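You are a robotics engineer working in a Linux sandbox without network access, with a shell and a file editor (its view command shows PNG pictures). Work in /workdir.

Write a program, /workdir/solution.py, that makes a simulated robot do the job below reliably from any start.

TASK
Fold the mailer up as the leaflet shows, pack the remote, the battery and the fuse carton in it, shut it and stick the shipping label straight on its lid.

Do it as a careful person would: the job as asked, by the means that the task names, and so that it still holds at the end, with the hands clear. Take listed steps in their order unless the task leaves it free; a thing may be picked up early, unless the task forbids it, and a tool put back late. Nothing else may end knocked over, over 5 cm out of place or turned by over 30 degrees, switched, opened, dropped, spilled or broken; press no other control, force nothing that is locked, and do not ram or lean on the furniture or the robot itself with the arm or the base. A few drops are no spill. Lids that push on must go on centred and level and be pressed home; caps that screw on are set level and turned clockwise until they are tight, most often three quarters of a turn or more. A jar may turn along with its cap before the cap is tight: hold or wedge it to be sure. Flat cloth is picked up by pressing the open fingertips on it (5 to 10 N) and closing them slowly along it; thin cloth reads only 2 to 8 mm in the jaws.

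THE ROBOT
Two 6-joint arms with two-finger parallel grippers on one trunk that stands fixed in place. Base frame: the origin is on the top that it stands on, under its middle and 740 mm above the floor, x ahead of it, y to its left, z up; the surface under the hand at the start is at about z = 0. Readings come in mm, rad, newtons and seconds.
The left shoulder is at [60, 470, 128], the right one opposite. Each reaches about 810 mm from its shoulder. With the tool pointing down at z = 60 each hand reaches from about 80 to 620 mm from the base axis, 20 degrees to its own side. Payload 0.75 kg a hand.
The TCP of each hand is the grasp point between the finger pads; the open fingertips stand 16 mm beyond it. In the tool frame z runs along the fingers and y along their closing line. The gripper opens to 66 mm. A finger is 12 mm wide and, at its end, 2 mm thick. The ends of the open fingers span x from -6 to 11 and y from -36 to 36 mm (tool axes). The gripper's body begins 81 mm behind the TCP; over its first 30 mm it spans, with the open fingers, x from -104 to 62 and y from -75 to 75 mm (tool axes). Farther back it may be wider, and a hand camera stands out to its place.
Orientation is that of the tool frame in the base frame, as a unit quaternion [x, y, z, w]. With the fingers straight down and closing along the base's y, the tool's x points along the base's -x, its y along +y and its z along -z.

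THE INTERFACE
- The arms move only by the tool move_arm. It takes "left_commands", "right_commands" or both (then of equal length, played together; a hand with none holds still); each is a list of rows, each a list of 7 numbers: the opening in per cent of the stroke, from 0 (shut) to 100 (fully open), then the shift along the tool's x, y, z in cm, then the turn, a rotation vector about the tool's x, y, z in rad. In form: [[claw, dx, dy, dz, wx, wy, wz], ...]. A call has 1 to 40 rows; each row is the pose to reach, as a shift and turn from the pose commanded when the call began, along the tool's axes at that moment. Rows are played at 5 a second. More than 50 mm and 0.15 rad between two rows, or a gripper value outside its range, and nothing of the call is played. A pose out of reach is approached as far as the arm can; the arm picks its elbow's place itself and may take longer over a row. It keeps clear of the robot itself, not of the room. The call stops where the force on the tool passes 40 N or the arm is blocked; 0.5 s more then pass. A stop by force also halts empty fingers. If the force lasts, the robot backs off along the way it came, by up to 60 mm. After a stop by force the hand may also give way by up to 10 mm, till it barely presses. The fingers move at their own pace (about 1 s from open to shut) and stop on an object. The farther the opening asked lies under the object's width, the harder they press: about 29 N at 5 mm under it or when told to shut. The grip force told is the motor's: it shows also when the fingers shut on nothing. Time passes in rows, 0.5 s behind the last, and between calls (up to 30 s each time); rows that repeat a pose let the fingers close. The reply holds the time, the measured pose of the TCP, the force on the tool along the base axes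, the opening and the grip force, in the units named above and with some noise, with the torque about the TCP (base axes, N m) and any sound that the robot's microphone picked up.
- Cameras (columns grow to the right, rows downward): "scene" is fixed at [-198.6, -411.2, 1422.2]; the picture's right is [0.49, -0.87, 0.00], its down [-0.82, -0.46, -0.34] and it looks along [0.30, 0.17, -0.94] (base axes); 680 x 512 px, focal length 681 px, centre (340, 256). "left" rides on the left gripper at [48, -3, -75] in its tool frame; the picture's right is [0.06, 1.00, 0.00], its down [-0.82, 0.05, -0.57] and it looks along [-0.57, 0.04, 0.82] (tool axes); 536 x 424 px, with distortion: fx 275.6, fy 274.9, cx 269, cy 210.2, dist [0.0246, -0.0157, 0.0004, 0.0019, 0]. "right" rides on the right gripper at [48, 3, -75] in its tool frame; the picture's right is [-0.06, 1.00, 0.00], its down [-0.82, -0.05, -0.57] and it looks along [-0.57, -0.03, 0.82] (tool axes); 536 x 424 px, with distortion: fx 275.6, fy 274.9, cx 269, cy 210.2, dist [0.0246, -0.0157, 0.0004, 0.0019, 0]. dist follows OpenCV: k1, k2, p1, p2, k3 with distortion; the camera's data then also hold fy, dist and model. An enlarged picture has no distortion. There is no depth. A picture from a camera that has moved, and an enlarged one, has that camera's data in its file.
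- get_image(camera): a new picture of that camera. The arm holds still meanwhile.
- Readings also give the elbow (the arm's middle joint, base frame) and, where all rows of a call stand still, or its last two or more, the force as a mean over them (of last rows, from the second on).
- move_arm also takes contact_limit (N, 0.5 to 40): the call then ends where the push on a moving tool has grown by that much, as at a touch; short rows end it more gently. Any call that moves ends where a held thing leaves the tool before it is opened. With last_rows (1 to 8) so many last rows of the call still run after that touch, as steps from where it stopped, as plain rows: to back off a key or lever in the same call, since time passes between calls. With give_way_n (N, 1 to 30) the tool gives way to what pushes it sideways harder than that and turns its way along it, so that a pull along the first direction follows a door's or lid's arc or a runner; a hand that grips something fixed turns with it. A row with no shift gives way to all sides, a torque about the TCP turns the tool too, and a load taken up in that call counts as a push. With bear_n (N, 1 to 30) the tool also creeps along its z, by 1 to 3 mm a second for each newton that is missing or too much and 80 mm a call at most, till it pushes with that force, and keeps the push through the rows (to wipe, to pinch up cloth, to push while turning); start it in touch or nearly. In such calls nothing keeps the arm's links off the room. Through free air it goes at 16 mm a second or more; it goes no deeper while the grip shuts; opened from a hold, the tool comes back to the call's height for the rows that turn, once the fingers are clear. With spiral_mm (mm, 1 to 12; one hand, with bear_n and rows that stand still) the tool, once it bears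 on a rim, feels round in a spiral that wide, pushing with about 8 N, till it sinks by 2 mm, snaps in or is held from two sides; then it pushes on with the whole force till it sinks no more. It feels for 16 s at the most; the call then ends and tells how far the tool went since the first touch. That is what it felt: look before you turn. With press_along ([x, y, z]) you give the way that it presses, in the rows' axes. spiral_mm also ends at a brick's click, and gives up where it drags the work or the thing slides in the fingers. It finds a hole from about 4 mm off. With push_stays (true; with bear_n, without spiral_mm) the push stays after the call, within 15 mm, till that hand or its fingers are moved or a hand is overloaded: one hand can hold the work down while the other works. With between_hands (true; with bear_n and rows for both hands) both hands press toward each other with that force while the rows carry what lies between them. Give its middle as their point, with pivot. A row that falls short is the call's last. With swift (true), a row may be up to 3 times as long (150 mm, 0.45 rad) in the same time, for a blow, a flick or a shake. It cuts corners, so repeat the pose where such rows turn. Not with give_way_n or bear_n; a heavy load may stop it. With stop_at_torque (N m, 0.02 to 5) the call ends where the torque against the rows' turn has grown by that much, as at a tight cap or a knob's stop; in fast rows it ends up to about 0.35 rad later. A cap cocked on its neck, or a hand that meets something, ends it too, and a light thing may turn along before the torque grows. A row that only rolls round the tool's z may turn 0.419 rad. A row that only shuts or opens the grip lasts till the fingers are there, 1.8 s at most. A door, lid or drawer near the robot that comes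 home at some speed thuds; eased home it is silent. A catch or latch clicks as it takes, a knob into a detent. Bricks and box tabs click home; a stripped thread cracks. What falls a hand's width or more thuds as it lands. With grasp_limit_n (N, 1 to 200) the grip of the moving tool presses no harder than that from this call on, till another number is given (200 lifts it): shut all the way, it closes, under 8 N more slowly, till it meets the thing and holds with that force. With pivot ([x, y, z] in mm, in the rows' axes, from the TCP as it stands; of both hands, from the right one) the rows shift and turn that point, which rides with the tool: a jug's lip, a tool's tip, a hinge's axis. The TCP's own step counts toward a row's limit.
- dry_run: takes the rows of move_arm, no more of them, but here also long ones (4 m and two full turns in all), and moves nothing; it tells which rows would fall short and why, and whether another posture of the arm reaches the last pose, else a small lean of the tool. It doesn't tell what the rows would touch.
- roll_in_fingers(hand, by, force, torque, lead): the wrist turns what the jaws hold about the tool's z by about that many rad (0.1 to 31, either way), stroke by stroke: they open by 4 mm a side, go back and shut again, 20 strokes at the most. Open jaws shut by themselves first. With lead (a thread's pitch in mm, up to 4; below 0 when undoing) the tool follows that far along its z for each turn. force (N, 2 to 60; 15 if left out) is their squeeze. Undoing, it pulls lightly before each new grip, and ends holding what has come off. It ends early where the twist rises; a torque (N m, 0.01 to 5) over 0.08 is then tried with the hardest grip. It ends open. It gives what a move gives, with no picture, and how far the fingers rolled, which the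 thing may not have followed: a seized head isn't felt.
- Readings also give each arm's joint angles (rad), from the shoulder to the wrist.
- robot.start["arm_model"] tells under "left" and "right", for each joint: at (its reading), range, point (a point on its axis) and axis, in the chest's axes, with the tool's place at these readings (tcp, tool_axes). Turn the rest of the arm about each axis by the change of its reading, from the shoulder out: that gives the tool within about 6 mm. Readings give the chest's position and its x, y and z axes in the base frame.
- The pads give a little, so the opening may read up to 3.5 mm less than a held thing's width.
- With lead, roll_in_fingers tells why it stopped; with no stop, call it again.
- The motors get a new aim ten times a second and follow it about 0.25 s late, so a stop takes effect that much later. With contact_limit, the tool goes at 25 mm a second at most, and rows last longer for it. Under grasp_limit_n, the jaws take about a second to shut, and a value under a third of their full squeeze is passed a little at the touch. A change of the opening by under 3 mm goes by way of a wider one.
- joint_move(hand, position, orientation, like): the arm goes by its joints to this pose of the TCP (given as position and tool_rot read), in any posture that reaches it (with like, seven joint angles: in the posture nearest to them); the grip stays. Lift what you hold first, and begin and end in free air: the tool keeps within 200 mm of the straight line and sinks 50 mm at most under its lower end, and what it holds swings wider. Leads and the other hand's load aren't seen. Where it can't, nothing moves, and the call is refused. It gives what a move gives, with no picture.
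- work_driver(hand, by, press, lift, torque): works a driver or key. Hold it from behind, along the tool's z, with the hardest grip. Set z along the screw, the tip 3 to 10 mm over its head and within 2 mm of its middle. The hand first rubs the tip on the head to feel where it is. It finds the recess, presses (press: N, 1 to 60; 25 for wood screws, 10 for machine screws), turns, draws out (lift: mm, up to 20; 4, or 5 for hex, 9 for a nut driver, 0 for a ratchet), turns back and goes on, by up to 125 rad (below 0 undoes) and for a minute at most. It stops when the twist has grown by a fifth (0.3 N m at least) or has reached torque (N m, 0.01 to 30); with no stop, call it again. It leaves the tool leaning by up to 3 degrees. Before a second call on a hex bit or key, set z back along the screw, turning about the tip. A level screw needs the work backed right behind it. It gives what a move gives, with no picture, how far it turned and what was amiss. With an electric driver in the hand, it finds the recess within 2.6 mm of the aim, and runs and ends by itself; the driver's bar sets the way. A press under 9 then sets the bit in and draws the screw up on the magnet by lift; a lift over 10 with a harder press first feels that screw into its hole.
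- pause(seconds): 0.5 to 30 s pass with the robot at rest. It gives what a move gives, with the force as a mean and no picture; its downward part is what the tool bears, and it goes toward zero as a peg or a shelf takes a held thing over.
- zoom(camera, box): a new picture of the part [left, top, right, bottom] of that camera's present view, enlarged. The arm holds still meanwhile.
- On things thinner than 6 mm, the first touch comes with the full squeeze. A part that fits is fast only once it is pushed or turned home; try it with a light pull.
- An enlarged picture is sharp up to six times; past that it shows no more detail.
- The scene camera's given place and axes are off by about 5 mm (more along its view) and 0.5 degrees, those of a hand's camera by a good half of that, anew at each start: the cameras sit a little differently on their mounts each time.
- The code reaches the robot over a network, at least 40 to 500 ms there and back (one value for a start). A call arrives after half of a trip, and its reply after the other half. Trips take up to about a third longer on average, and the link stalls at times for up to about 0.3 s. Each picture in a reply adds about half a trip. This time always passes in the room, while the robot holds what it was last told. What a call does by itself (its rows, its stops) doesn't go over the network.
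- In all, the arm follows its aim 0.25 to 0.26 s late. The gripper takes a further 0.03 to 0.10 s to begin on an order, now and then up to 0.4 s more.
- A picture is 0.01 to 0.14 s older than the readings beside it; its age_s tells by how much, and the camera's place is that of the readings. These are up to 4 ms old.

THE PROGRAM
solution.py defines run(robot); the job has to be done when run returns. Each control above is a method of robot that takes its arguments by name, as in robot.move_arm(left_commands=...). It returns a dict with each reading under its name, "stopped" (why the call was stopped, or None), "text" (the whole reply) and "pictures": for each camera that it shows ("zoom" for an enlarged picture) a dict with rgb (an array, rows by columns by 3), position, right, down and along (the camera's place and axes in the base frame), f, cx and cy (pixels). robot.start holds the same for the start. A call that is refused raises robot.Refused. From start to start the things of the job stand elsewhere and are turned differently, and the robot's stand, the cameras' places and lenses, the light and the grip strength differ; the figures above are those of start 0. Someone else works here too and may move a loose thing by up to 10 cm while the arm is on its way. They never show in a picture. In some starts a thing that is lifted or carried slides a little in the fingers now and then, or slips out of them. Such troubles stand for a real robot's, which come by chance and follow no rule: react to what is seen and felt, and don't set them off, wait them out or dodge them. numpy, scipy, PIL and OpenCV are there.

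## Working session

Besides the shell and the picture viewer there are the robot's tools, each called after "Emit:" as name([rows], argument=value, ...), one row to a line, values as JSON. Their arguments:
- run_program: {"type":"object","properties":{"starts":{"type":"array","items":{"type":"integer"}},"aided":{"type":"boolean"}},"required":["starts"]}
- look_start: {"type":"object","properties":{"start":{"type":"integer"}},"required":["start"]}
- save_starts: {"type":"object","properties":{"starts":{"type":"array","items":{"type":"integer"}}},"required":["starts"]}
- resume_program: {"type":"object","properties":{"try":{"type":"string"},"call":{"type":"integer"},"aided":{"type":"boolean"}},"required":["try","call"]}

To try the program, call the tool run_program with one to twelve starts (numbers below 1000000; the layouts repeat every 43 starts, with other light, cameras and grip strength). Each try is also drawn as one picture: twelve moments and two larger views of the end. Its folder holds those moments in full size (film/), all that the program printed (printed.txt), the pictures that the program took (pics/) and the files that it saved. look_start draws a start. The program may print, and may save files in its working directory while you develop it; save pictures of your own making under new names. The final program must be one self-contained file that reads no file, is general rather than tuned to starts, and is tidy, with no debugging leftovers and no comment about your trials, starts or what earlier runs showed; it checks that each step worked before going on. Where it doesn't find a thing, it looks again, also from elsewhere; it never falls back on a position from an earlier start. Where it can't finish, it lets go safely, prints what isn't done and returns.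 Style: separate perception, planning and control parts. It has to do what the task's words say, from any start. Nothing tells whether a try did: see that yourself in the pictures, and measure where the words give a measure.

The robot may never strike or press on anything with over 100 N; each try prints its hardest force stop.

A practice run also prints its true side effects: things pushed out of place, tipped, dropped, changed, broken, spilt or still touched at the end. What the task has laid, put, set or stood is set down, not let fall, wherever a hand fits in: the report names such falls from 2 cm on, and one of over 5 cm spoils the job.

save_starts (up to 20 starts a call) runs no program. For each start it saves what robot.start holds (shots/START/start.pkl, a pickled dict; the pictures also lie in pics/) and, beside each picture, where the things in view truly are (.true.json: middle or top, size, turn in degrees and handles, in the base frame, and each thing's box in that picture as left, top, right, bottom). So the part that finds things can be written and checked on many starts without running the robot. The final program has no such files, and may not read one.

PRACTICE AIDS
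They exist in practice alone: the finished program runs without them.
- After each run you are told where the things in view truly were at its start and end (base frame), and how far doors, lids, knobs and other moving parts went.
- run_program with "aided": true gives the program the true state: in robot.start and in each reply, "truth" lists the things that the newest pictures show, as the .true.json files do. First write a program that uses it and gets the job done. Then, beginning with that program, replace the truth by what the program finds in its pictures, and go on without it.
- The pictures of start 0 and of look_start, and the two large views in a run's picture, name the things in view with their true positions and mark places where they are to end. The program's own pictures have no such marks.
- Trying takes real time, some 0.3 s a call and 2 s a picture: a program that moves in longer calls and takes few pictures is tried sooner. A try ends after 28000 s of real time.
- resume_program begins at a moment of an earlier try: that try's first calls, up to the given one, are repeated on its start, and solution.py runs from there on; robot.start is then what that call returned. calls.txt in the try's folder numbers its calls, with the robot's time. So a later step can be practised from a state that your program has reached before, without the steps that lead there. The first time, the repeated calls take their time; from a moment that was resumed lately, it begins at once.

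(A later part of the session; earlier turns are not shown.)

Emit:
run_program(starts=[345,347,348,352,354,358,362,367,373,381,383,385], aided=true)

```text
start 345: the program ran to its end; ended at 1139 s after 479 calls; force stops 2, the hardest at 40 N; side effects: pilot remote was dropped, not set down; remote battery was dropped, not set down; remote was let fall 8 cm into its place; battery was let fall 10 cm into its place; picture: runs/053_start345/film.png
truly, at the start (base frame, mm): mailer middle [361.0, -52.0, 2.0], turned 74.0 degrees; remote middle [523.0, 308.0, 8.0], turned 77.0 degrees; mailer inside top [357.0, -51.0, 3.0], turned 74.0 degrees; battery middle [118.0, 227.0, 8.0], turned -42.0 degrees; fuse carton middle [331.0, 342.0, 8.0], turned 44.0 degrees; shipping label middle [410.0, -336.0, 75.0], turned -81.0 degrees; mailer back wall middle [270.0, -26.0, 2.0], turned to -0.0 degrees (shut 90.0, open 0.0); mailer front wall middle [452.0, -78.0, 2.0], turned to 0.0 degrees (shut 90.0, open 0.0); mailer left outer wall middle [325.0, -181.0, 2.0], turned to -0.0 degrees (shut 90.0, open 0.0); mailer left back ear middle [238.0, -144.0, 2.0], turned to 0.0 degrees (shut 90.0, open 0.0); mailer right outer wall middle [397.0, 77.0, 2.0], turned to -0.0 degrees (shut 90.0, open 0.0); mailer left front ear middle [418.0, -194.0, 2.0], turned to -0.0 degrees (shut 90.0, open 0.0); mailer right back ear middle [304.0, 90.0, 2.0], turned to 0.0 degrees (shut 90.0, open 0.0); mailer left wall top middle [314.0, -218.0, 2.0], turned to 0.0 degrees (shut 90.0, open 0.0); mailer right front ear middle [483.0, 40.0, 2.0], turned to -0.0 degrees (shut 90.0, open 0.0); mailer lid middle [180.0, -1.0, 2.0], turned to -0.0 degrees (shut 90.0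, open 0.0)
truly, at the end (base frame, mm): mailer middle [331.0, 46.0, 2.0], turned -83.0 degrees; remote middle [330.0, 102.0, 11.0], turned -82.0 degrees; mailer inside top [335.0, 47.0, 3.0], turned -83.0 degrees; battery middle [338.0, -8.0, 11.0], turned 93.0 degrees; fuse carton middle [333.0, 44.0, 11.0], turned -84.0 degrees; shipping label middle [343.0, 31.0, 72.0], turned -83.0 degrees; mailer left wall top middle [319.0, 141.0, 73.0], turned to 83.5 degrees (shut 90.0, open 0.0); mailer right wall top middle [342.0, -48.0, 73.0], turned to 89.4 degrees (shut 90.0, open 0.0); mailer left outer wall middle [319.0, 144.0, 37.0], turned to 89.6 degrees (shut 90.0, open 0.0); mailer left back ear middle [355.0, 145.0, 38.0], turned to 89.5 degrees (shut 90.0, open 0.0); mailer left lid wing middle [330.0, 132.0, 43.0], turned to 93.6 degrees (shut 90.0, open 0.0); mailer right outer wall middle [342.0, -52.0, 37.0], turned to 89.6 degrees (shut 90.0, open 0.0); mailer right lid wing middle [351.0, -39.0, 43.0], turned to 89.2 degrees (shut 90.0, open 0.0); mailer left inner wall middle [320.0, 137.0, 38.0], turned to 95.9 degrees (shut 90.0, open 0.0); mailer right back ear middle [378.0, -44.0, 38.0], turned to 89.5 degrees (shut 90.0, open 0.0); mailer right inner wall middle [342.0, -45.0, 38.0], turned to 90.0 degrees (shut 90.0, open 0.0)
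truly, parts that move: mailer back wall turns from 90 (shut) to 0 (open) degrees: -0 at the start, -0 to 91.1 on the way, 84.1 at the end; mailer front wall turns from 90 (shut) to 0 (open) degrees: 0 at the start, 0 to 145.4 on the way, 86.5 at the end; mailer left outer wall turns from 90 (shut) to 0 (open) degrees: -0 at the start, -0 to 90.4 on the way, 89.6 at the end; mailer left back ear turns from 90 (shut) to 0 (open) degrees: 0 at the start, -0.9 to 140.7 on the way, 89.5 at the end; mailer right outer wall turns from 90 (shut) to 0 (open) degrees: -0 at the start, -1.1 to 90.4 on the way, 89.6 at the end; mailer left front ear turns from 90 (shut) to 0 (open) degrees: -0 at the start, -24.3 to 146.6 on the way, 89.5 at the end; mailer right back ear turns from 90 (shut) to 0 (open) degrees: 0 at the start, -11.1 to 138.4 on the way, 89.5 at the end; mailer left wall top turns from 90 (shut) to 0 (open) degrees: 0 at the start, -0.1 to 99 on the way, 83.5 at the end

start 347: the program ran to its end; ended at 972 s after 426 calls; force stops 0; side effects: remote battery was dropped, not set down; fuse carton was dropped, not set down; battery was let fall 8 cm into its place; fuse carton was let fall 9 cm into its place; picture: runs/053_start347/film.png
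truly, at the start (base frame, mm): mailer middle [204.0, -16.0, 2.0], turned -108.0 degrees; remote middle [372.0, 279.0, 8.0], turned -98.0 degrees; mailer inside top [208.0, -17.0, 3.0], turned -108.0 degrees; battery middle [459.0, 131.0, 8.0], turned 173.0 degrees; fuse carton middle [169.0, 278.0, 8.0], turned 27.0 degrees; shipping label middle [226.0, -418.0, 75.0], turned -113.0 degrees; mailer right lid wing middle [347.0, -182.0, 2.0], turned to 0.0 degrees (shut 90.0, open 0.0); mailer lid middle [382.0, -74.0, 2.0], turned to -0.0 degrees (shut 90.0, open 0.0); mailer right back ear middle [255.0, -160.0, 2.0], turned to 0.0 degrees (shut 90.0, open 0.0); mailer back wall middle [294.0, -45.0, 2.0], turned to -0.0 degrees (shut 90.0, open 0.0); mailer tuck flap middle [467.0, -101.0, 2.0], turned to -0.0 degrees (shut 90.0, open 0.0); mailer left inner wall middle [269.0, 185.0, 2.0], turned to 0.0 degrees (shut 90.0, open 0.0); mailer left wall top middle [258.0, 149.0, 2.0], turned to 0.0 degrees (shut 90.0, open 0.0); mailer left back ear middle [330.0, 71.0, 2.0], turned to 0.0 degrees (shut 90.0, open 0.0); mailer left outer wall middle [246.0, 112.0, 2.0], turned to -0.0 degrees (shut 90.0, open 0.0); mailer right outer wall middle [162.0, -143.0, 2.0], turned to -0.0 degrees (shut 90.0, open 0.0)
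truly, at the end (base frame, mm): mailer middle [286.0, 27.0, 2.0], turned -91.0 degrees; remote middle [293.0, 76.0, 11.0], turned 89.0 degrees; mailer inside top [290.0, 27.0, 3.0], turned -91.0 degrees; battery middle [285.0, -27.0, 11.0], turned -89.0 degrees; fuse carton middle [289.0, 22.0, 11.0], turned -91.0 degrees; shipping label middle [297.0, 14.0, 72.0], turned 89.0 degrees; mailer left wall top middle [287.0, 122.0, 72.0], turned to 93.7 degrees (shut 90.0, open 0.0); mailer right wall top middle [285.0, -68.0, 72.0], turned to 94.7 degrees (shut 90.0, open 0.0); mailer left outer wall middle [287.0, 125.0, 37.0], turned to 89.6 degrees (shut 90.0, open 0.0); mailer right lid wing middle [293.0, -61.0, 43.0], turned to 89.2 degrees (shut 90.0, open 0.0); mailer right outer wall middle [285.0, -72.0, 37.0], turned to 89.6 degrees (shut 90.0, open 0.0); mailer left lid wing middle [295.0, 113.0, 44.0], turned to 91.3 degrees (shut 90.0, open 0.0); mailer left back ear middle [322.0, 122.0, 38.0], turned to 89.5 degrees (shut 90.0, open 0.0); mailer right back ear middle [320.0, -69.0, 38.0], turned to 89.5 degrees (shut 90.0, open 0.0); mailer left inner wall middle [287.0, 118.0, 37.0], turned to 85.7 degrees (shut 90.0, open 0.0); mailer right inner wall middle [285.0, -64.0, 37.0], turned to 84.7 degrees (shut 90.0, open 0.0)
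truly, parts that move: mailer right lid wing turns from 90 (shut) to 0 (open) degrees: 0 at the start, 0 to 160.2 on the way, 89.2 at the end; mailer lid turns from 90 (shut) to 0 (open) degrees: -0 at the start, -18.6 to 97.2 on the way, 97.1 at the end; mailer right back ear turns from 90 (shut) to 0 (open) degrees: 0 at the start, -11.1 to 141.9 on the way, 89.5 at the end; mailer back wall turns from 90 (shut) to 0 (open) degrees: -0 at the start, -0 to 91.1 on the way, 85.2 at the end; mailer tuck flap turns from 90 (shut) to 0 (open) degrees: -0 at the start, -30.5 to 107.5 on the way, 81.9 at the end; mailer left inner wall turns from 90 (shut) to 0 (open) degrees: 0 at the start, -0.1 to 112.5 on the way, 85.7 at the end; mailer left wall top turns from 90 (shut) to 0 (open) degrees: 0 at the start, 0 to 98.6 on the way, 93.7 at the end; mailer left back ear turns from 90 (shut) to 0 (open) degrees: 0 at the start, -1 to 140.3 on the way, 89.5 at the end

start 348: the program ran to its end; ended at 1051 s after 420 calls; force stops 2, the hardest at 40 N; side effects: none; picture: runs/053_start348/film.png
truly, at the start (base frame, mm): mailer middle [183.0, 84.0, 2.0], turned -116.0 degrees; remote middle [455.0, 262.0, 8.0], turned -47.0 degrees; mailer inside top [187.0, 82.0, 3.0], turned -116.0 degrees; battery middle [329.0, 361.0, 8.0], turned -73.0 degrees; fuse carton middle [160.0, 328.0, 8.0], turned 164.0 degrees; label feeder middle [333.0, -324.0, 38.0], turned -82.0 degrees; leaflet middle [614.0, -393.0, 133.0], turned -95.0 degrees; mailer left inner wall middle [275.0, 274.0, 2.0], turned to 0.0 degrees (shut 90.0, open 0.0); mailer left wall top middle [259.0, 240.0, 2.0], turned to 0.0 degrees (shut 90.0, open 0.0); mailer left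 outer wall middle [242.0, 205.0, 2.0], turned to -0.0 degrees (shut 90.0, open 0.0); mailer left back ear middle [320.0, 152.0, 2.0], turned to 0.0 degrees (shut 90.0, open 0.0); mailer right lid wing middle [302.0, -100.0, 2.0], turned to 0.0 degrees (shut 90.0, open 0.0); mailer left front ear middle [152.0, 234.0, 2.0], turned to -0.0 degrees (shut 90.0, open 0.0)
truly, at the end (base frame, mm): mailer middle [327.0, 39.0, 2.0], turned -84.0 degrees; remote middle [328.0, 89.0, 11.0], turned 98.0 degrees; mailer inside top [331.0, 40.0, 3.0], turned -84.0 degrees; battery middle [335.0, -22.0, 11.0], turned 98.0 degrees; fuse carton middle [331.0, 31.0, 11.0], turned 96.0 degrees; shipping label middle [335.0, 28.0, 72.0], turned -84.0 degrees; mailer right wall top middle [338.0, -55.0, 72.0], turned to 94.7 degrees (shut 90.0, open 0.0); mailer left wall top middle [317.0, 134.0, 72.0], turned to 92.7 degrees (shut 90.0, open 0.0); mailer right lid wing middle [346.0, -46.0, 43.0], turned to 89.3 degrees (shut 90.0, open 0.0); mailer right outer wall middle [338.0, -59.0, 37.0], turned to 89.6 degrees (shut 90.0, open 0.0); mailer right back ear middle [373.0, -51.0, 38.0], turned to 89.5 degrees (shut 90.0, open 0.0); mailer left outer wall middle [316.0, 137.0, 37.0], turned to 89.6 degrees (shut 90.0, open 0.0); mailer right inner wall middle [337.0, -52.0, 37.0], turned to 84.7 degrees (shut 90.0, open 0.0); mailer left lid wing middle [326.0, 125.0, 44.0], turned to 92.8 degrees (shut 90.0, open 0.0); mailer left back ear middle [352.0, 138.0, 38.0], turned to 89.5 degrees (shut 90.0, open 0.0); mailer right front ear middle [305.0, -59.0, 36.0], turned to 89.5 degrees (shut 90.0, open 0.0)
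truly, parts that move: mailer left inner wall turns from 90 (shut) to 0 (open) degrees: 0 at the start, -0.1 to 96.8 on the way, 86.7 at the end; mailer left wall top turns from 90 (shut) to 0 (open) degrees: 0 at the start, -0.1 to 98.9 on the way, 92.7 at the end; mailer left outer wall turns from 90 (shut) to 0 (open) degrees: -0 at the start, -0 to 90.4 on the way, 89.6 at the end; mailer left back ear turns from 90 (shut) to 0 (open) degrees: 0 at the start, -1 to 137.5 on the way, 89.5 at the end; mailer right lid wing turns from 90 (shut) to 0 (open) degrees: 0 at the start, 0 to 161.5 on the way, 89.3 at the end; mailer left front ear turns from 90 (shut) to 0 (open) degrees: -0 at the start, -19.3 to 145.8 on the way, 89.5 at the end; mailer front wall turns from 90 (shut) to 0 (open) degrees: 0 at the start, 0 to 143.5 on the way, 88.6 at the end; mailer right inner wall turns from 90 (shut) to 0 (open) degrees: 0 at the start, 0 to 97.7 on the way, 84.7 at the end

start 352: the program ran to its end; ended at 1025 s after 415 calls; force stops 0; side effects: fuse carton was dropped, not set down; fuse carton was let fall 9 cm into its place; picture: runs/053_start352/film.png
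truly, at the start (base frame, mm): mailer middle [218.0, 16.0, 2.0], turned -113.0 degrees; remote middle [427.0, 257.0, 8.0], turned 73.0 degrees; mailer inside top [222.0, 14.0, 3.0], turned -113.0 degrees; battery middle [175.0, 257.0, 8.0], turned -135.0 degrees; fuse carton middle [360.0, 409.0, 8.0], turned 161.0 degrees; shipping label middle [284.0, -417.0, 75.0], turned -102.0 degrees; mailer back wall middle [305.0, -22.0, 2.0], turned to -0.0 degrees (shut 90.0, open 0.0); mailer lid middle [391.0, -58.0, 2.0], turned to -0.0 degrees (shut 90.0, open 0.0); mailer right back ear middle [256.0, -133.0, 2.0], turned to 0.0 degrees (shut 90.0, open 0.0); mailer left back ear middle [352.0, 91.0, 2.0], turned to 0.0 degrees (shut 90.0, open 0.0); mailer right outer wall middle [166.0, -108.0, 2.0], turned to -0.0 degrees (shut 90.0, open 0.0); mailer right lid wing middle [346.0, -162.0, 2.0], turned to 0.0 degrees (shut 90.0, open 0.0); mailer left outer wall middle [271.0, 139.0, 2.0], turned to -0.0 degrees (shut 90.0, open 0.0); mailer left lid wing middle [435.0, 46.0, 2.0], turned to 0.0 degrees (shut 90.0, open 0.0); mailer front wall middle [132.0, 53.0, 2.0], turned to 0.0 degrees (shut 90.0, open 0.0); mailer right wall top middle [150.0, -143.0, 2.0], turned to 0.0 degrees (shut 90.0, open 0.0)
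truly, at the end (base frame, mm): mailer middle [289.0, 32.0, 2.0], turned -90.0 degrees; remote middle [294.0, 83.0, 11.0], turned -91.0 degrees; mailer inside top [293.0, 32.0, 3.0], turned -90.0 degrees; battery middle [288.0, -21.0, 11.0], turned 89.0 degrees; fuse carton middle [286.0, 28.0, 11.0], turned -90.0 degrees; shipping label middle [294.0, 18.0, 72.0], turned 90.0 degrees; mailer right wall top middle [289.0, -63.0, 72.0], turned to 93.8 degrees (shut 90.0, open 0.0); mailer left wall top middle [288.0, 127.0, 72.0], turned to 93.4 degrees (shut 90.0, open 0.0); mailer right outer wall middle [289.0, -67.0, 37.0], turned to 89.6 degrees (shut 90.0, open 0.0); mailer right lid wing middle [298.0, -55.0, 43.0], turned to 89.2 degrees (shut 90.0, open 0.0); mailer right back ear middle [324.0, -63.0, 38.0], turned to 89.5 degrees (shut 90.0, open 0.0); mailer left outer wall middle [288.0, 130.0, 37.0], turned to 89.6 degrees (shut 90.0, open 0.0); mailer right inner wall middle [289.0, -60.0, 37.0], turned to 85.7 degrees (shut 90.0, open 0.0); mailer left lid wing middle [297.0, 117.0, 44.0], turned to 93.6 degrees (shut 90.0, open 0.0); mailer left back ear middle [324.0, 127.0, 38.0], turned to 89.5 degrees (shut 90.0, open 0.0); mailer right front ear middle [255.0, -63.0, 36.0], turned to 89.5 degrees (shut 90.0, open 0.0)
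truly, parts that move: mailer back wall turns from 90 (shut) to 0 (open) degrees: -0 at the start, -0 to 91.1 on the way, 85.2 at the end; mailer lid turns from 90 (shut) to 0 (open) degrees: -0 at the start, -19.5 to 97.3 on the way, 97.3 at the end; mailer right back ear turns from 90 (shut) to 0 (open) degrees: 0 at the start, -11.3 to 138.1 on the way, 89.5 at the end; mailer left back ear turns from 90 (shut) to 0 (open) degrees: 0 at the start, -1 to 137 on the way, 89.5 at the end; mailer right outer wall turns from 90 (shut) to 0 (open) degrees: -0 at the start, -1.5 to 90.4 on the way, 89.6 at the end; mailer right lid wing turns from 90 (shut) to 0 (open) degrees: 0 at the start, 0 to 158.2 on the way, 89.2 at the end; mailer left outer wall turns from 90 (shut) to 0 (open) degrees: -0 at the start, -0 to 90.4 on the way, 89.6 at the end; mailer left lid wing turns from 90 (shut) to 0 (open) degrees: 0 at the start, 0 to 168.7 on the way, 93.6 at the end

start 354: the program ran to its end; ended at 945 s after 407 calls; force stops 0; side effects: pilot remote was dropped, not set down; remote was let fall 8 cm into its place; picture: runs/053_start354/film.png
truly, at the start (base frame, mm): mailer middle [189.0, -12.0, 2.0], turned -105.0 degrees; remote middle [514.0, 148.0, 8.0], turned -38.0 degrees; mailer inside top [193.0, -13.0, 3.0], turned -105.0 degrees; battery middle [254.0, 270.0, 8.0], turned 107.0 degrees; fuse carton middle [312.0, 410.0, 8.0], turned 85.0 degrees; shipping label middle [354.0, -391.0, 75.0], turned -70.0 degrees; mailer back wall middle [280.0, -36.0, 2.0], turned to -0.0 degrees (shut 90.0, open 0.0); mailer lid middle [370.0, -59.0, 2.0], turned to -0.0 degrees (shut 90.0, open 0.0); mailer right back ear middle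 [248.0, -153.0, 2.0], turned to 0.0 degrees (shut 90.0, open 0.0); mailer left back ear middle [309.0, 82.0, 2.0], turned to 0.0 degrees (shut 90.0, open 0.0); mailer right lid wing middle [342.0, -169.0, 2.0], turned to 0.0 degrees (shut 90.0, open 0.0); mailer left lid wing middle [399.0, 51.0, 2.0], turned to 0.0 degrees (shut 90.0, open 0.0); mailer right outer wall middle [155.0, -142.0, 2.0], turned to -0.0 degrees (shut 90.0, open 0.0); mailer left outer wall middle [222.0, 118.0, 2.0], turned to -0.0 degrees (shut 90.0, open 0.0); mailer tuck flap middle [457.0, -81.0, 2.0], turned to -0.0 degrees (shut 90.0, open 0.0); mailer left inner wall middle [242.0, 192.0, 2.0], turned to 0.0 degrees (shut 90.0, open 0.0)
truly, at the end (base frame, mm): mailer middle [329.0, 45.0, 2.0], turned -84.0 degrees; remote middle [330.0, 96.0, 11.0], turned 98.0 degrees; mailer inside top [333.0, 46.0, 3.0], turned -84.0 degrees; battery middle [337.0, -15.0, 11.0], turned 98.0 degrees; fuse carton middle [331.0, 37.0, 11.0], turned -84.0 degrees; shipping label middle [382.0, -381.0, 75.0], turned -69.0 degrees; mailer left wall top middle [319.0, 140.0, 73.0], turned to 89.4 degrees (shut 90.0, open 0.0); mailer right wall top middle [339.0, -50.0, 73.0], turned to 84.5 degrees (shut 90.0, open 0.0); mailer left outer wall middle [319.0, 143.0, 37.0], turned to 89.6 degrees (shut 90.0, open 0.0); mailer left back ear middle [355.0, 144.0, 38.0], turned to 89.5 degrees (shut 90.0, open 0.0); mailer left lid wing middle [330.0, 130.0, 44.0], turned to 95.5 degrees (shut 90.0, open 0.0); mailer left inner wall middle [320.0, 136.0, 38.0], turned to 90.1 degrees (shut 90.0, open 0.0); mailer right outer wall middle [339.0, -53.0, 37.0], turned to 89.6 degrees (shut 90.0, open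 0.0); mailer right lid wing middle [348.0, -41.0, 43.0], turned to 89.2 degrees (shut 90.0, open 0.0); mailer left front ear middle [286.0, 136.0, 37.0], turned to 89.5 degrees (shut 90.0, open 0.0); mailer right back ear middle [375.0, -46.0, 38.0], turned to 89.5 degrees (shut 90.0, open 0.0)
truly, parts that move: mailer back wall turns from 90 (shut) to 0 (open) degrees: -0 at the start, -0 to 91.1 on the way, 84 at the end; mailer lid turns from 90 (shut) to 0 (open) degrees: -0 at the start, -19.1 to 98.3 on the way, 98.3 at the end; mailer right back ear turns from 90 (shut) to 0 (open) degrees: 0 at the start, -11.3 to 137 on the way, 89.5 at the end; mailer left back ear turns from 90 (shut) to 0 (open) degrees: 0 at the start, -1 to 142.3 on the way, 89.5 at the end; mailer right lid wing turns from 90 (shut) to 0 (open) degrees: 0 at the start, 0 to 158.3 on the way, 89.2 at the end; mailer left lid wing turns from 90 (shut) to 0 (open) degrees: 0 at the start, 0 to 172 on the way, 95.5 at the end; mailer right outer wall turns from 90 (shut) to 0 (open) degrees: -0 at the start, -0.1 to 90.4 on the way, 89.6 at the end; mailer left outer wall turns from 90 (shut) to 0 (open) degrees: -0 at the start, -0 to 90.4 on the way, 89.6 at the end
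Stopped: the label is not seen to lie straight on the lid. Not done: checking the parcel.

start 358: the program ran to its end; ended at 986 s after 447 calls; force stops 1, the hardest at 40 N; side effects: fuse carton was dropped, not set down; fuse carton was let fall 9 cm into its place; picture: runs/053_start358/film.png
truly, at the start (base frame, mm): mailer middle [166.0, -133.0, 2.0], turned -69.0 degrees; remote middle [423.0, 135.0, 8.0], turned -94.0 degrees; mailer inside top [170.0, -132.0, 3.0], turned -69.0 degrees; battery middle [184.0, 300.0, 8.0], turned 76.0 degrees; fuse carton middle [334.0, 220.0, 8.0], turned 168.0 degrees; shipping label middle [355.0, -377.0, 75.0], turned -89.0 degrees; mailer right lid wing middle [382.0, -171.0, 2.0], turned to 0.0 degrees (shut 90.0, open 0.0); mailer left lid wing middle [300.0, 40.0, 2.0], turned to 0.0 degrees (shut 90.0, open 0.0); mailer right back ear middle [297.0, -213.0, 2.0], turned to 0.0 degrees (shut 90.0, open 0.0); label feeder middle [398.0, -376.0, 38.0], turned -89.0 degrees; mailer tuck flap middle [424.0, -33.0, 2.0], turned to -0.0 degrees (shut 90.0, open 0.0); mailer lid middle [341.0, -65.0, 2.0], turned to -0.0 degrees (shut 90.0, open 0.0); mailer left back ear middle [209.0, 14.0, 2.0], turned to 0.0 degrees (shut 90.0, open 0.0); mailer back wall middle [255.0, -99.0, 2.0], turned to -0.0 degrees (shut 90.0, open 0.0); mailer right outer wall middle [215.0, -258.0, 2.0], turned to -0.0 degrees (shut 90.0, open 0.0); mailer right wall top middle [229.0, -294.0, 2.0], turned to 0.0 degrees (shut 90.0, open 0.0)
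truly, at the end (base frame, mm): mailer middle [324.0, 50.0, 2.0], turned -83.0 degrees; remote middle [326.0, 101.0, 11.0], turned 96.0 degrees; mailer inside top [328.0, 50.0, 3.0], turned -83.0 degrees; battery middle [331.0, -1.0, 11.0], turned -83.0 degrees; fuse carton middle [325.0, 44.0, 11.0], turned 97.0 degrees; shipping label middle [335.0, 32.0, 72.0], turned -84.0 degrees; mailer left wall top middle [313.0, 144.0, 73.0], turned to 88.8 degrees (shut 90.0, open 0.0); mailer right wall top middle [335.0, -45.0, 73.0], turned to 83.4 degrees (shut 90.0, open 0.0); mailer left outer wall middle [313.0, 147.0, 37.0], turned to 89.6 degrees (shut 90.0, open 0.0); mailer left lid wing middle [324.0, 136.0, 43.0], turned to 92.8 degrees (shut 90.0, open 0.0); mailer left back ear middle [349.0, 148.0, 38.0], turned to 89.5 degrees (shut 90.0, open 0.0); mailer left inner wall middle [314.0, 140.0, 38.0], turned to 90.6 degrees (shut 90.0, open 0.0); mailer right outer wall middle [336.0, -48.0, 37.0], turned to 89.6 degrees (shut 90.0, open 0.0); mailer right lid wing middle [344.0, -36.0, 43.0], turned to 89.2 degrees (shut 90.0, open 0.0); mailer left front ear middle [277.0, 140.0, 38.0], turned to 89.5 degrees (shut 90.0, open 0.0); mailer right back ear middle [371.0, -41.0, 38.0], turned to 89.5 degrees (shut 90.0, open 0.0)
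truly, parts that move: mailer right lid wing turns from 90 (shut) to 0 (open) degrees: 0 at the start, 0 to 156.7 on the way, 89.2 at the end; mailer left lid wing turns from 90 (shut) to 0 (open) degrees: 0 at the start, 0 to 168 on the way, 92.8 at the end; mailer right back ear turns from 90 (shut) to 0 (open) degrees: 0 at the start, -11.9 to 135.8 on the way, 89.5 at the end; mailer tuck flap turns from 90 (shut) to 0 (open) degrees: -0 at the start, -26.3 to 105.3 on the way, 80.4 at the end; mailer lid turns from 90 (shut) to 0 (open) degrees: -0 at the start, -19.4 to 98.5 on the way, 98.4 at the end; mailer left back ear turns from 90 (shut) to 0 (open) degrees: 0 at the start, -0.9 to 139.8 on the way, 89.5 at the end; mailer back wall turns from 90 (shut) to 0 (open) degrees: -0 at the start, -0 to 91.1 on the way, 83.9 at the end; mailer right outer wall turns from 90 (shut) to 0 (open) degrees: -0 at the start, -1.7 to 90.4 on the way, 89.6 at the end

start 362: the program ran to its end; ended at 1191 s after 450 calls; force stops 1, the hardest at 40 N; side effects: remote battery was dropped, not set down; battery was let fall 10 cm into its place; picture: runs/053_start362/film.png
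truly, at the start (base frame, mm): mailer middle [396.0, 79.0, 2.0], turned 62.0 degrees; remote middle [336.0, 508.0, 8.0], turned -92.0 degrees; mailer inside top [393.0, 81.0, 3.0], turned 62.0 degrees; battery middle [323.0, 333.0, 8.0], turned 101.0 degrees; fuse carton middle [380.0, 409.0, 8.0], turned 5.0 degrees; shipping label middle [335.0, -268.0, 75.0], turned -97.0 degrees; mailer left back ear middle [257.0, 16.0, 2.0], turned to 0.0 degrees (shut 90.0, open 0.0); mailer left outer wall middle [333.0, -39.0, 2.0], turned to -0.0 degrees (shut 90.0, open 0.0); mailer left wall top middle [314.0, -74.0, 2.0], turned to 0.0 degrees (shut 90.0, open 0.0); mailer left inner wall middle [296.0, -107.0, 2.0], turned to 0.0 degrees (shut 90.0, open 0.0); mailer back wall middle [313.0, 124.0, 2.0], turned to -0.0 degrees (shut 90.0, open 0.0); mailer left lid wing middle [177.0, 67.0, 2.0], turned to 0.0 degrees (shut 90.0, open 0.0); mailer left front ear middle [421.0, -72.0, 2.0], turned to -0.0 degrees (shut 90.0, open 0.0); mailer lid middle [231.0, 167.0, 2.0], turned to -0.0 degrees (shut 90.0, open 0.0); mailer front wall middle [479.0, 34.0, 2.0], turned to 0.0 degrees (shut 90.0, open 0.0); mailer right back ear middle [371.0, 230.0, 2.0], turned to 0.0 degrees (shut 90.0, open 0.0)
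truly, at the end (base frame, mm): mailer middle [313.0, 53.0, 2.0], turned -84.0 degrees; remote middle [315.0, 104.0, 11.0], turned 97.0 degrees; mailer inside top [317.0, 53.0, 3.0], turned -84.0 degrees; battery middle [318.0, -7.0, 11.0], turned 97.0 degrees; fuse carton middle [314.0, 45.0, 11.0], turned -85.0 degrees; shipping label middle [320.0, 38.0, 72.0], turned -86.0 degrees; mailer right wall top middle [322.0, -42.0, 72.0], turned to 93.7 degrees (shut 90.0, open 0.0); mailer left wall top middle [304.0, 148.0, 72.0], turned to 94.7 degrees (shut 90.0, open 0.0); label feeder middle [377.0, -273.0, 38.0], turned -97.0 degrees; mailer right outer wall middle [323.0, -45.0, 37.0], turned to 89.6 degrees (shut 90.0, open 0.0); mailer right lid wing middle [330.0, -32.0, 43.0], turned to 90.8 degrees (shut 90.0, open 0.0); mailer right back ear middle [358.0, -38.0, 38.0], turned to 89.5 degrees (shut 90.0, open 0.0); mailer right inner wall middle [322.0, -38.0, 37.0], turned to 85.7 degrees (shut 90.0, open 0.0); mailer left outer wall middle [303.0, 151.0, 37.0], turned to 89.6 degrees (shut 90.0, open 0.0); mailer left back ear middle [339.0, 151.0, 38.0], turned to 89.5 degrees (shut 90.0, open 0.0); mailer left lid wing middle [313.0, 138.0, 44.0], turned to 96.0 degrees (shut 90.0, open 0.0)
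truly, parts that move: mailer left back ear turns from 90 (shut) to 0 (open) degrees: 0 at the start, -1.1 to 139.9 on the way, 89.5 at the end; mailer left outer wall turns from 90 (shut) to 0 (open) degrees: -0 at the start, -0 to 90.3 on the way, 89.6 at the end; mailer left wall top turns from 90 (shut) to 0 (open) degrees: 0 at the start, 0 to 94.8 on the way, 94.7 at the end; mailer left inner wall turns from 90 (shut) to 0 (open) degrees: 0 at the start, 0 to 100.4 on the way, 84.7 at the end; mailer back wall turns from 90 (shut) to 0 (open) degrees: -0 at the start, -0.3 to 91.1 on the way, 85.2 at the end; mailer left lid wing turns from 90 (shut) to 0 (open) degrees: 0 at the start, 0 to 171.5 on the way, 96 at the end; mailer left front ear turns from 90 (shut) to 0 (open) degrees: -0 at the start, -15 to 149.8 on the way, 89.5 at the end; mailer lid turns from 90 (shut) to 0 (open) degrees: -0 at the start, -42.5 to 97.1 on the way, 97.1 at the end

start 367: the program ran to its end; ended at 1085 s after 459 calls; force stops 0; side effects: fuse carton was dropped, not set down; remote was let fall 5 cm into its place; fuse carton was let fall 9 cm into its place; picture: runs/053_start367/film.png
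truly, at the start (base frame, mm): mailer middle [324.0, -51.0, 2.0], turned -71.0 degrees; remote middle [458.0, 237.0, 8.0], turned 103.0 degrees; mailer inside top [328.0, -50.0, 3.0], turned -71.0 degrees; battery middle [128.0, 191.0, 8.0], turned 121.0 degrees; fuse carton middle [503.0, 380.0, 8.0], turned 124.0 degrees; shipping label middle [208.0, -350.0, 75.0], turned -113.0 degrees; mailer front wall middle [235.0, -82.0, 2.0], turned to 0.0 degrees (shut 90.0, open 0.0); mailer left inner wall middle [255.0, 148.0, 2.0], turned to 0.0 degrees (shut 90.0, open 0.0); mailer left front ear middle [197.0, 33.0, 2.0], turned to -0.0 degrees (shut 90.0, open 0.0); mailer left outer wall middle [281.0, 76.0, 2.0], turned to -0.0 degrees (shut 90.0, open 0.0); mailer back wall middle [414.0, -20.0, 2.0], turned to -0.0 degrees (shut 90.0, open 0.0); mailer right front ear middle [276.0, -196.0, 2.0], turned to -0.0 degrees (shut 90.0, open 0.0); mailer left wall top middle [268.0, 112.0, 2.0], turned to 0.0 degrees (shut 90.0, open 0.0); mailer left back ear middle [373.0, 94.0, 2.0], turned to 0.0 degrees (shut 90.0, open 0.0); mailer right outer wall middle [368.0, -178.0, 2.0], turned to -0.0 degrees (shut 90.0, open 0.0); mailer left lid wing middle [465.0, 117.0, 2.0], turned to 0.0 degrees (shut 90.0, open 0.0)
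truly, at the end (base frame, mm): mailer middle [288.0, 35.0, 2.0], turned -92.0 degrees; remote middle [291.0, 85.0, 11.0], turned 99.0 degrees; mailer inside top [292.0, 35.0, 3.0], turned -92.0 degrees; battery middle [289.0, -13.0, 11.0], turned -93.0 degrees; fuse carton middle [287.0, 28.0, 11.0], turned -92.0 degrees; shipping label middle [297.0, 18.0, 72.0], turned 88.0 degrees; mailer left wall top middle [292.0, 130.0, 73.0], turned to 90.7 degrees (shut 90.0, open 0.0); mailer right wall top middle [285.0, -60.0, 73.0], turned to 87.8 degrees (shut 90.0, open 0.0); mailer left outer wall middle [292.0, 134.0, 37.0], turned to 89.6 degrees (shut 90.0, open 0.0); mailer left lid wing middle [301.0, 121.0, 43.0], turned to 92.0 degrees (shut 90.0, open 0.0); mailer left back ear middle [328.0, 129.0, 38.0], turned to 89.5 degrees (shut 90.0, open 0.0); mailer left inner wall middle [292.0, 126.0, 37.0], turned to 88.7 degrees (shut 90.0, open 0.0); mailer right outer wall middle [285.0, -63.0, 37.0], turned to 89.6 degrees (shut 90.0, open 0.0); mailer right lid wing middle [295.0, -53.0, 43.0], turned to 89.2 degrees (shut 90.0, open 0.0); mailer right back ear middle [321.0, -61.0, 38.0], turned to 89.5 degrees (shut 90.0, open 0.0); mailer left front ear middle [258.0, 131.0, 36.0], turned to 89.5 degrees (shut 90.0, open 0.0)
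truly, parts that move: mailer front wall turns from 90 (shut) to 0 (open) degrees: 0 at the start, 0 to 143.4 on the way, 88.3 at the end; mailer left inner wall turns from 90 (shut) to 0 (open) degrees: 0 at the start, 0 to 98.4 on the way, 88.7 at the end; mailer left front ear turns from 90 (shut) to 0 (open) degrees: -0 at the start, -19.2 to 150.6 on the way, 89.5 at the end; mailer left outer wall turns from 90 (shut) to 0 (open) degrees: -0 at the start, -0 to 90.4 on the way, 89.6 at the end; mailer back wall turns from 90 (shut) to 0 (open) degrees: -0 at the start, -0 to 91.1 on the way, 84.3 at the end; mailer right front ear turns from 90 (shut) to 0 (open) degrees: -0 at the start, -19.2 to 146.2 on the way, 89.5 at the end; mailer left wall top turns from 90 (shut) to 0 (open) degrees: 0 at the start, 0 to 99.1 on the way, 90.7 at the end; mailer left back ear turns from 90 (shut) to 0 (open) degrees: 0 at the start, -1 to 140.3 on the way, 89.5 at the end

start 373: the program ran to its end; ended at 1045 s after 451 calls; force stops 1, the hardest at 47 N; side effects: fuse carton was dropped, not set down; fuse carton was let fall 8 cm into its place; picture: runs/053_start373/film.png
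truly, at the start (base frame, mm): mailer middle [385.0, -25.0, 2.0], turned -38.0 degrees; remote middle [535.0, 380.0, 8.0], turned -118.0 degrees; mailer inside top [387.0, -21.0, 3.0], turned -38.0 degrees; battery middle [222.0, 250.0, 8.0], turned -170.0 degrees; fuse carton middle [307.0, 482.0, 8.0], turned 164.0 degrees; shipping label middle [270.0, -294.0, 75.0], turned -116.0 degrees; mailer left front ear middle [232.0, -23.0, 2.0], turned to -0.0 degrees (shut 90.0, open 0.0); mailer front wall middle [326.0, -99.0, 2.0], turned to 0.0 degrees (shut 90.0, open 0.0); mailer left outer wall middle [279.0, 58.0, 2.0], turned to -0.0 degrees (shut 90.0, open 0.0); mailer left wall top middle [249.0, 82.0, 2.0], turned to 0.0 degrees (shut 90.0, open 0.0); mailer left inner wall middle [219.0, 106.0, 2.0], turned to 0.0 degrees (shut 90.0, open 0.0); mailer left back ear middle [347.0, 124.0, 2.0], turned to 0.0 degrees (shut 90.0, open 0.0); mailer back wall middle [443.0, 50.0, 2.0], turned to -0.0 degrees (shut 90.0, open 0.0); mailer right front ear middle [422.0, -173.0, 2.0], turned to -0.0 degrees (shut 90.0, open 0.0); mailer left lid wing middle [411.0, 193.0, 2.0], turned to 0.0 degrees (shut 90.0, open 0.0); mailer right outer wall middle [490.0, -108.0, 2.0], turned to -0.0 degrees (shut 90.0, open 0.0)
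truly, at the end (base frame, mm): mailer middle [339.0, 34.0, 2.0], turned -84.0 degrees; remote middle [340.0, 87.0, 11.0], turned 99.0 degrees; mailer inside top [343.0, 34.0, 3.0], turned -84.0 degrees; battery middle [346.0, -16.0, 11.0], turned 96.0 degrees; fuse carton middle [342.0, 32.0, 11.0], turned -84.0 degrees; shipping label middle [350.0, 16.0, 72.0], turned -84.0 degrees; mailer left wall top middle [329.0, 128.0, 73.0], turned to 89.6 degrees (shut 90.0, open 0.0); mailer right wall top middle [350.0, -61.0, 73.0], turned to 83.9 degrees (shut 90.0, open 0.0); mailer left outer wall middle [329.0, 132.0, 37.0], turned to 89.6 degrees (shut 90.0, open 0.0); mailer left lid wing middle [340.0, 120.0, 43.0], turned to 93.1 degrees (shut 90.0, open 0.0); mailer left back ear middle [365.0, 132.0, 38.0], turned to 89.5 degrees (shut 90.0, open 0.0); mailer right outer wall middle [350.0, -64.0, 37.0], turned to 89.6 degrees (shut 90.0, open 0.0); mailer right lid wing middle [359.0, -52.0, 43.0], turned to 89.2 degrees (shut 90.0, open 0.0); label feeder middle [309.0, -313.0, 38.0], turned -116.0 degrees; mailer right back ear middle [386.0, -57.0, 38.0], turned to 89.5 degrees (shut 90.0, open 0.0); mailer left inner wall middle [329.0, 125.0, 38.0], turned to 89.8 degrees (shut 90.0, open 0.0)
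truly, parts that move: mailer left front ear turns from 90 (shut) to 0 (open) degrees: -0 at the start, -22.1 to 150.3 on the way, 89.5 at the end; mailer front wall turns from 90 (shut) to 0 (open) degrees: 0 at the start, 0 to 144.6 on the way, 85.3 at the end; mailer left outer wall turns from 90 (shut) to 0 (open) degrees: -0 at the start, -0 to 90.4 on the way, 89.6 at the end; mailer left wall top turns from 90 (shut) to 0 (open) degrees: 0 at the start, 0 to 98.4 on the way, 89.6 at the end; mailer left inner wall turns from 90 (shut) to 0 (open) degrees: 0 at the start, 0 to 100.4 on the way, 89.8 at the end; mailer left back ear turns from 90 (shut) to 0 (open) degrees: 0 at the start, -1 to 142.2 on the way, 89.5 at the end; mailer back wall turns from 90 (shut) to 0 (open) degrees: -0 at the start, -0 to 91.4 on the way, 84.2 at the end; mailer right front ear turns from 90 (shut) to 0 (open) degrees: -0 at the start, -22.1 to 145.6 on the way, 89.5 at the end

start 381: the program ran to its end; ended at 1025 s after 458 calls; force stops 0; side effects: pilot remote was dropped, not set down; remote battery was dropped, not set down; remote was let fall 9 cm into its place; battery was let fall 6 cm into its place; picture: runs/053_start381/film.png
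truly, at the start (base frame, mm): mailer middle [179.0, -173.0, 2.0], turned 144.0 degrees; remote middle [497.0, -215.0, 8.0], turned 28.0 degrees; mailer inside top [176.0, -177.0, 3.0], turned 144.0 degrees; battery middle [500.0, -485.0, 8.0], turned -133.0 degrees; fuse carton middle [302.0, -454.0, 8.0], turned 156.0 degrees; shipping label middle [39.0, 200.0, 75.0], turned 140.0 degrees; mailer front wall middle [234.0, -97.0, 2.0], turned to 0.0 degrees (shut 90.0, open 0.0); mailer right front ear middle [136.0, -27.0, 2.0], turned to -0.0 degrees (shut 90.0, open 0.0); mailer left front ear middle [332.0, -170.0, 2.0], turned to -0.0 degrees (shut 90.0, open 0.0); mailer left inner wall middle [349.0, -298.0, 2.0], turned to 0.0 degrees (shut 90.0, open 0.0); mailer left wall top middle [318.0, -275.0, 2.0], turned to 0.0 degrees (shut 90.0, open 0.0); mailer right outer wall middle [71.0, -94.0, 2.0], turned to -0.0 degrees (shut 90.0, open 0.0); mailer left outer wall middle [287.0, -252.0, 2.0], turned to -0.0 degrees (shut 90.0, open 0.0); mailer left back ear middle [222.0, -320.0, 2.0], turned to 0.0 degrees (shut 90.0, open 0.0); mailer right wall top middle [39.0, -71.0, 2.0], turned to 0.0 degrees (shut 90.0, open 0.0); mailer left lid wing middle [160.0, -392.0, 2.0], turned to 0.0 degrees (shut 90.0, open 0.0)
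truly, at the end (base frame, mm): mailer middle [251.0, -67.0, 2.0], turned -89.0 degrees; remote middle [257.0, -16.0, 11.0], turned -89.0 degrees; mailer inside top [255.0, -66.0, 3.0], turned -89.0 degrees; battery middle [251.0, -127.0, 11.0], turned 89.0 degrees; fuse carton middle [254.0, -74.0, 11.0], turned -89.0 degrees; shipping label middle [259.0, -83.0, 72.0], turned -89.0 degrees; mailer left wall top middle [249.0, 29.0, 72.0], turned to 94.7 degrees (shut 90.0, open 0.0); mailer right wall top middle [253.0, -162.0, 73.0], turned to 90.3 degrees (shut 90.0, open 0.0); mailer left outer wall middle [249.0, 32.0, 37.0], turned to 89.6 degrees (shut 90.0, open 0.0); mailer left lid wing middle [258.0, 20.0, 44.0], turned to 92.1 degrees (shut 90.0, open 0.0); mailer left back ear middle [285.0, 29.0, 38.0], turned to 89.5 degrees (shut 90.0, open 0.0); mailer right lid wing middle [262.0, -154.0, 43.0], turned to 89.2 degrees (shut 90.0, open 0.0); mailer right outer wall middle [253.0, -165.0, 37.0], turned to 89.6 degrees (shut 90.0, open 0.0); mailer right back ear middle [289.0, -161.0, 38.0], turned to 89.5 degrees (shut 90.0, open 0.0); mailer left inner wall middle [249.0, 25.0, 37.0], turned to 84.7 degrees (shut 90.0, open 0.0); mailer right inner wall middle [253.0, -158.0, 38.0], turned to 89.2 degrees (shut 90.0, open 0.0)
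truly, parts that move: mailer front wall turns from 90 (shut) to 0 (open) degrees: 0 at the start, 0 to 142.7 on the way, 88.1 at the end; mailer right front ear turns from 90 (shut) to 0 (open) degrees: -0 at the start, -17.2 to 146.6 on the way, 89.5 at the end; mailer left front ear turns from 90 (shut) to 0 (open) degrees: -0 at the start, -17.2 to 146.6 on the way, 89.5 at the end; mailer left inner wall turns from 90 (shut) to 0 (open) degrees: 0 at the start, 0 to 98.7 on the way, 84.7 at the end; mailer left wall top turns from 90 (shut) to 0 (open) degrees: 0 at the start, -0.3 to 98.9 on the way, 94.7 at the end; mailer right outer wall turns from 90 (shut) to 0 (open) degrees: -0 at the start, -0 to 90.4 on the way, 89.6 at the end; mailer left outer wall turns from 90 (shut) to 0 (open) degrees: -0 at the start, -1 to 90.4 on the way, 89.6 at the end; mailer left back ear turns from 90 (shut) to 0 (open) degrees: 0 at the start, -10.9 to 139.2 on the way, 89.5 at the end

start 383: the program ran to its end; ended at 578 s after 174 calls; force stops 0; side effects: none; picture: runs/053_start383/film.png
truly, at the start (base frame, mm): mailer middle [392.0, 59.0, 2.0], turned 98.0 degrees; remote middle [113.0, 279.0, 8.0], turned 117.0 degrees; mailer inside top [388.0, 58.0, 3.0], turned 98.0 degrees; battery middle [229.0, 303.0, 8.0], turned 84.0 degrees; fuse carton middle [230.0, 546.0, 8.0], turned 87.0 degrees; leaflet middle [539.0, -398.0, 133.0], turned -75.0 degrees; mailer right inner wall middle [362.0, 268.0, 2.0], turned to 0.0 degrees (shut 90.0, open 0.0); mailer right wall top middle [367.0, 230.0, 2.0], turned to 0.0 degrees (shut 90.0, open 0.0); mailer left inner wall middle [422.0, -150.0, 2.0], turned to 0.0 degrees (shut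 90.0, open 0.0); label feeder middle [165.0, -216.0, 38.0], turned -78.0 degrees; mailer right outer wall middle [373.0, 191.0, 2.0], turned to -0.0 degrees (shut 90.0, open 0.0); mailer right back ear middle [282.0, 166.0, 2.0], turned to 0.0 degrees (shut 90.0, open 0.0); mailer right front ear middle [467.0, 192.0, 2.0], turned to -0.0 degrees (shut 90.0, open 0.0); mailer left wall top middle [416.0, -112.0, 2.0], turned to 0.0 degrees (shut 90.0, open 0.0); mailer right lid wing middle [190.0, 144.0, 2.0], turned to 0.0 degrees (shut 90.0, open 0.0); mailer left outer wall middle [411.0, -74.0, 2.0], turned to -0.0 degrees (shut 90.0, open 0.0)
truly, at the end (base frame, mm): mailer middle [286.0, 72.0, 2.0], turned -85.0 degrees; remote middle [33.0, 259.0, 8.0], turned 147.0 degrees; mailer inside top [290.0, 73.0, 3.0], turned -85.0 degrees; battery middle [250.0, 424.0, 8.0], turned 84.0 degrees; fuse carton middle [230.0, 546.0, 8.0], turned 87.0 degrees; shipping label middle [113.0, -232.0, 75.0], turned -70.0 degrees; mailer left inner wall middle [267.0, 282.0, 2.0], turned to 0.3 degrees (shut 90.0, open 0.0); mailer right inner wall middle [305.0, -138.0, 2.0], turned to 0.0 degrees (shut 90.0, open 0.0); mailer right front ear middle [231.0, -54.0, 35.0], turned to -11.1 degrees (shut 90.0, open 0.0); mailer left front ear middle [209.0, 187.0, 35.0], turned to -11.1 degrees (shut 90.0, open 0.0); mailer left wall top middle [270.0, 244.0, 2.0], turned to 0.3 degrees (shut 90.0, open 0.0); mailer right wall top middle [301.0, -100.0, 2.0], turned to 0.1 degrees (shut 90.0, open 0.0); mailer right outer wall middle [298.0, -61.0, 2.0], turned to 0.2 degrees (shut 90.0, open 0.0); mailer left outer wall middle [274.0, 206.0, 2.0], turned to 0.0 degrees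 (shut 90.0, open 0.0); label feeder middle [153.0, -217.0, 38.0], turned -70.0 degrees; mailer right back ear middle [389.0, -40.0, 2.0], turned to 1.3 degrees (shut 90.0, open 0.0)
truly, parts that move: mailer right inner wall turns from 90 (shut) to 0 (open) degrees: 0 at the start, 0 to 0 on the way, 0 at the end; mailer right wall top turns from 90 (shut) to 0 (open) degrees: 0 at the start, 0 to 0.2 on the way, 0.1 at the end; mailer left inner wall turns from 90 (shut) to 0 (open) degrees: 0 at the start, 0 to 0.4 on the way, 0.3 at the end; mailer right outer wall turns from 90 (shut) to 0 (open) degrees: -0 at the start, -0.1 to 0.4 on the way, 0.2 at the end; mailer right back ear turns from 90 (shut) to 0 (open) degrees: 0 at the start, 0 to 1.7 on the way, 1.3 at the end; mailer right front ear turns from 90 (shut) to 0 (open) degrees: -0 at the start, -27 to 0.2 on the way, -11.1 at the end; mailer left wall top turns from 90 (shut) to 0 (open) degrees: 0 at the start, 0 to 0.5 on the way, 0.3 at the end; mailer right lid wing turns from 90 (shut) to 0 (open) degrees: 0 at the start, 0 to 1.2 on the way, 1.1 at the end
Stopped: this kept failing: raise front right. Not done: folding the mailer, packing the items, shutting the lid, sticking the label on, pressing the label down, checking the parcel.

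start 385: the program ran to its end; ended at 1184 s after 473 calls; force stops 1, the hardest at 41 N; side effects: pilot remote was dropped, not set down; fuse carton was dropped, not set down; remote was let fall 5 cm into its place; fuse carton was let fall 9 cm into its place; picture: runs/053_start385/film.png
truly, at the start (base frame, mm): mailer middle [134.0, 77.0, 2.0], turned -84.0 degrees; remote middle [449.0, 250.0, 8.0], turned -133.0 degrees; mailer inside top [138.0, 78.0, 3.0], turned -84.0 degrees; battery middle [259.0, 354.0, 8.0], turned -12.0 degrees; fuse carton middle [459.0, 353.0, 8.0], turned 120.0 degrees; shipping label middle [195.0, -363.0, 75.0], turned -104.0 degrees; leaflet middle [515.0, -416.0, 133.0], turned -101.0 degrees; label feeder middle [237.0, -373.0, 38.0], turned -104.0 degrees; mailer left lid wing middle [308.0, 211.0, 2.0], turned to 0.0 degrees (shut 90.0, open 0.0); mailer left back ear middle [213.0, 208.0, 2.0], turned to 0.0 degrees (shut 90.0, open 0.0); mailer left inner wall middle [111.0, 287.0, 2.0], turned to 0.0 degrees (shut 90.0, open 0.0); mailer left wall top middle [115.0, 249.0, 2.0], turned to 0.0 degrees (shut 90.0, open 0.0); mailer left outer wall middle [119.0, 210.0, 2.0], turned to -0.0 degrees (shut 90.0, open 0.0); mailer lid middle [320.0, 98.0, 2.0], turned to -0.0 degrees (shut 90.0, open 0.0); mailer tuck flap middle [409.0, 108.0, 2.0], turned to -0.0 degrees (shut 90.0, open 0.0); mailer back wall middle [228.0, 88.0, 2.0], turned to -0.0 degrees (shut 90.0, open 0.0)
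truly, at the end (base frame, mm): mailer middle [280.0, 30.0, 2.0], turned -91.0 degrees; remote middle [277.0, 76.0, 11.0], turned -79.0 degrees; mailer inside top [284.0, 30.0, 3.0], turned -91.0 degrees; battery middle [285.0, -26.0, 11.0], turned 90.0 degrees; fuse carton middle [283.0, 21.0, 11.0], turned -87.0 degrees; shipping label middle [195.0, -363.0, 75.0], turned -104.0 degrees; mailer right wall top middle [279.0, -66.0, 72.0], turned to 94.7 degrees (shut 90.0, open 0.0); mailer left wall top middle [281.0, 125.0, 72.0], turned to 94.1 degrees (shut 90.0, open 0.0); mailer right lid wing middle [284.0, -58.0, 52.0], turned to 89.6 degrees (shut 90.0, open 0.0); mailer left lid wing middle [286.0, 114.0, 52.0], turned to 96.0 degrees (shut 90.0, open 0.0); mailer right outer wall middle [278.0, -69.0, 37.0], turned to 89.6 degrees (shut 90.0, open 0.0); mailer right back ear middle [314.0, -66.0, 38.0], turned to 89.5 degrees (shut 90.0, open 0.0); mailer right inner wall middle [279.0, -62.0, 37.0], turned to 84.7 degrees (shut 90.0, open 0.0); mailer left outer wall middle [281.0, 128.0, 37.0], turned to 89.6 degrees (shut 90.0, open 0.0); mailer left back ear middle [316.0, 124.0, 38.0], turned to 89.5 degrees (shut 90.0, open 0.0); mailer right front ear middle [245.0, -65.0, 36.0], turned to 89.5 degrees (shut 90.0, open 0.0)
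truly, parts that move: mailer left lid wing turns from 90 (shut) to 0 (open) degrees: 0 at the start, 0 to 172 on the way, 96 at the end; mailer left back ear turns from 90 (shut) to 0 (open) degrees: 0 at the start, -1.1 to 142 on the way, 89.5 at the end; mailer left inner wall turns from 90 (shut) to 0 (open) degrees: 0 at the start, 0 to 106.9 on the way, 85.3 at the end; mailer left wall top turns from 90 (shut) to 0 (open) degrees: 0 at the start, 0 to 94.8 on the way, 94.1 at the end; mailer left outer wall turns from 90 (shut) to 0 (open) degrees: -0 at the start, -0 to 90.4 on the way, 89.6 at the end; mailer lid turns from 90 (shut) to 0 (open) degrees: -0 at the start, -44.5 to 93.9 on the way, 89.2 at the end; mailer tuck flap turns from 90 (shut) to 0 (open) degrees: -0 at the start, -2.2 to 107 on the way, 89.2 at the end; mailer back wall turns from 90 (shut) to 0 (open) degrees: -0 at the start, -0 to 91.1 on the way, 85.2 at the end
Stopped: this kept failing: press lid right. Not done: shutting the lid, sticking the label on, pressing the label down, checking the parcel.
```

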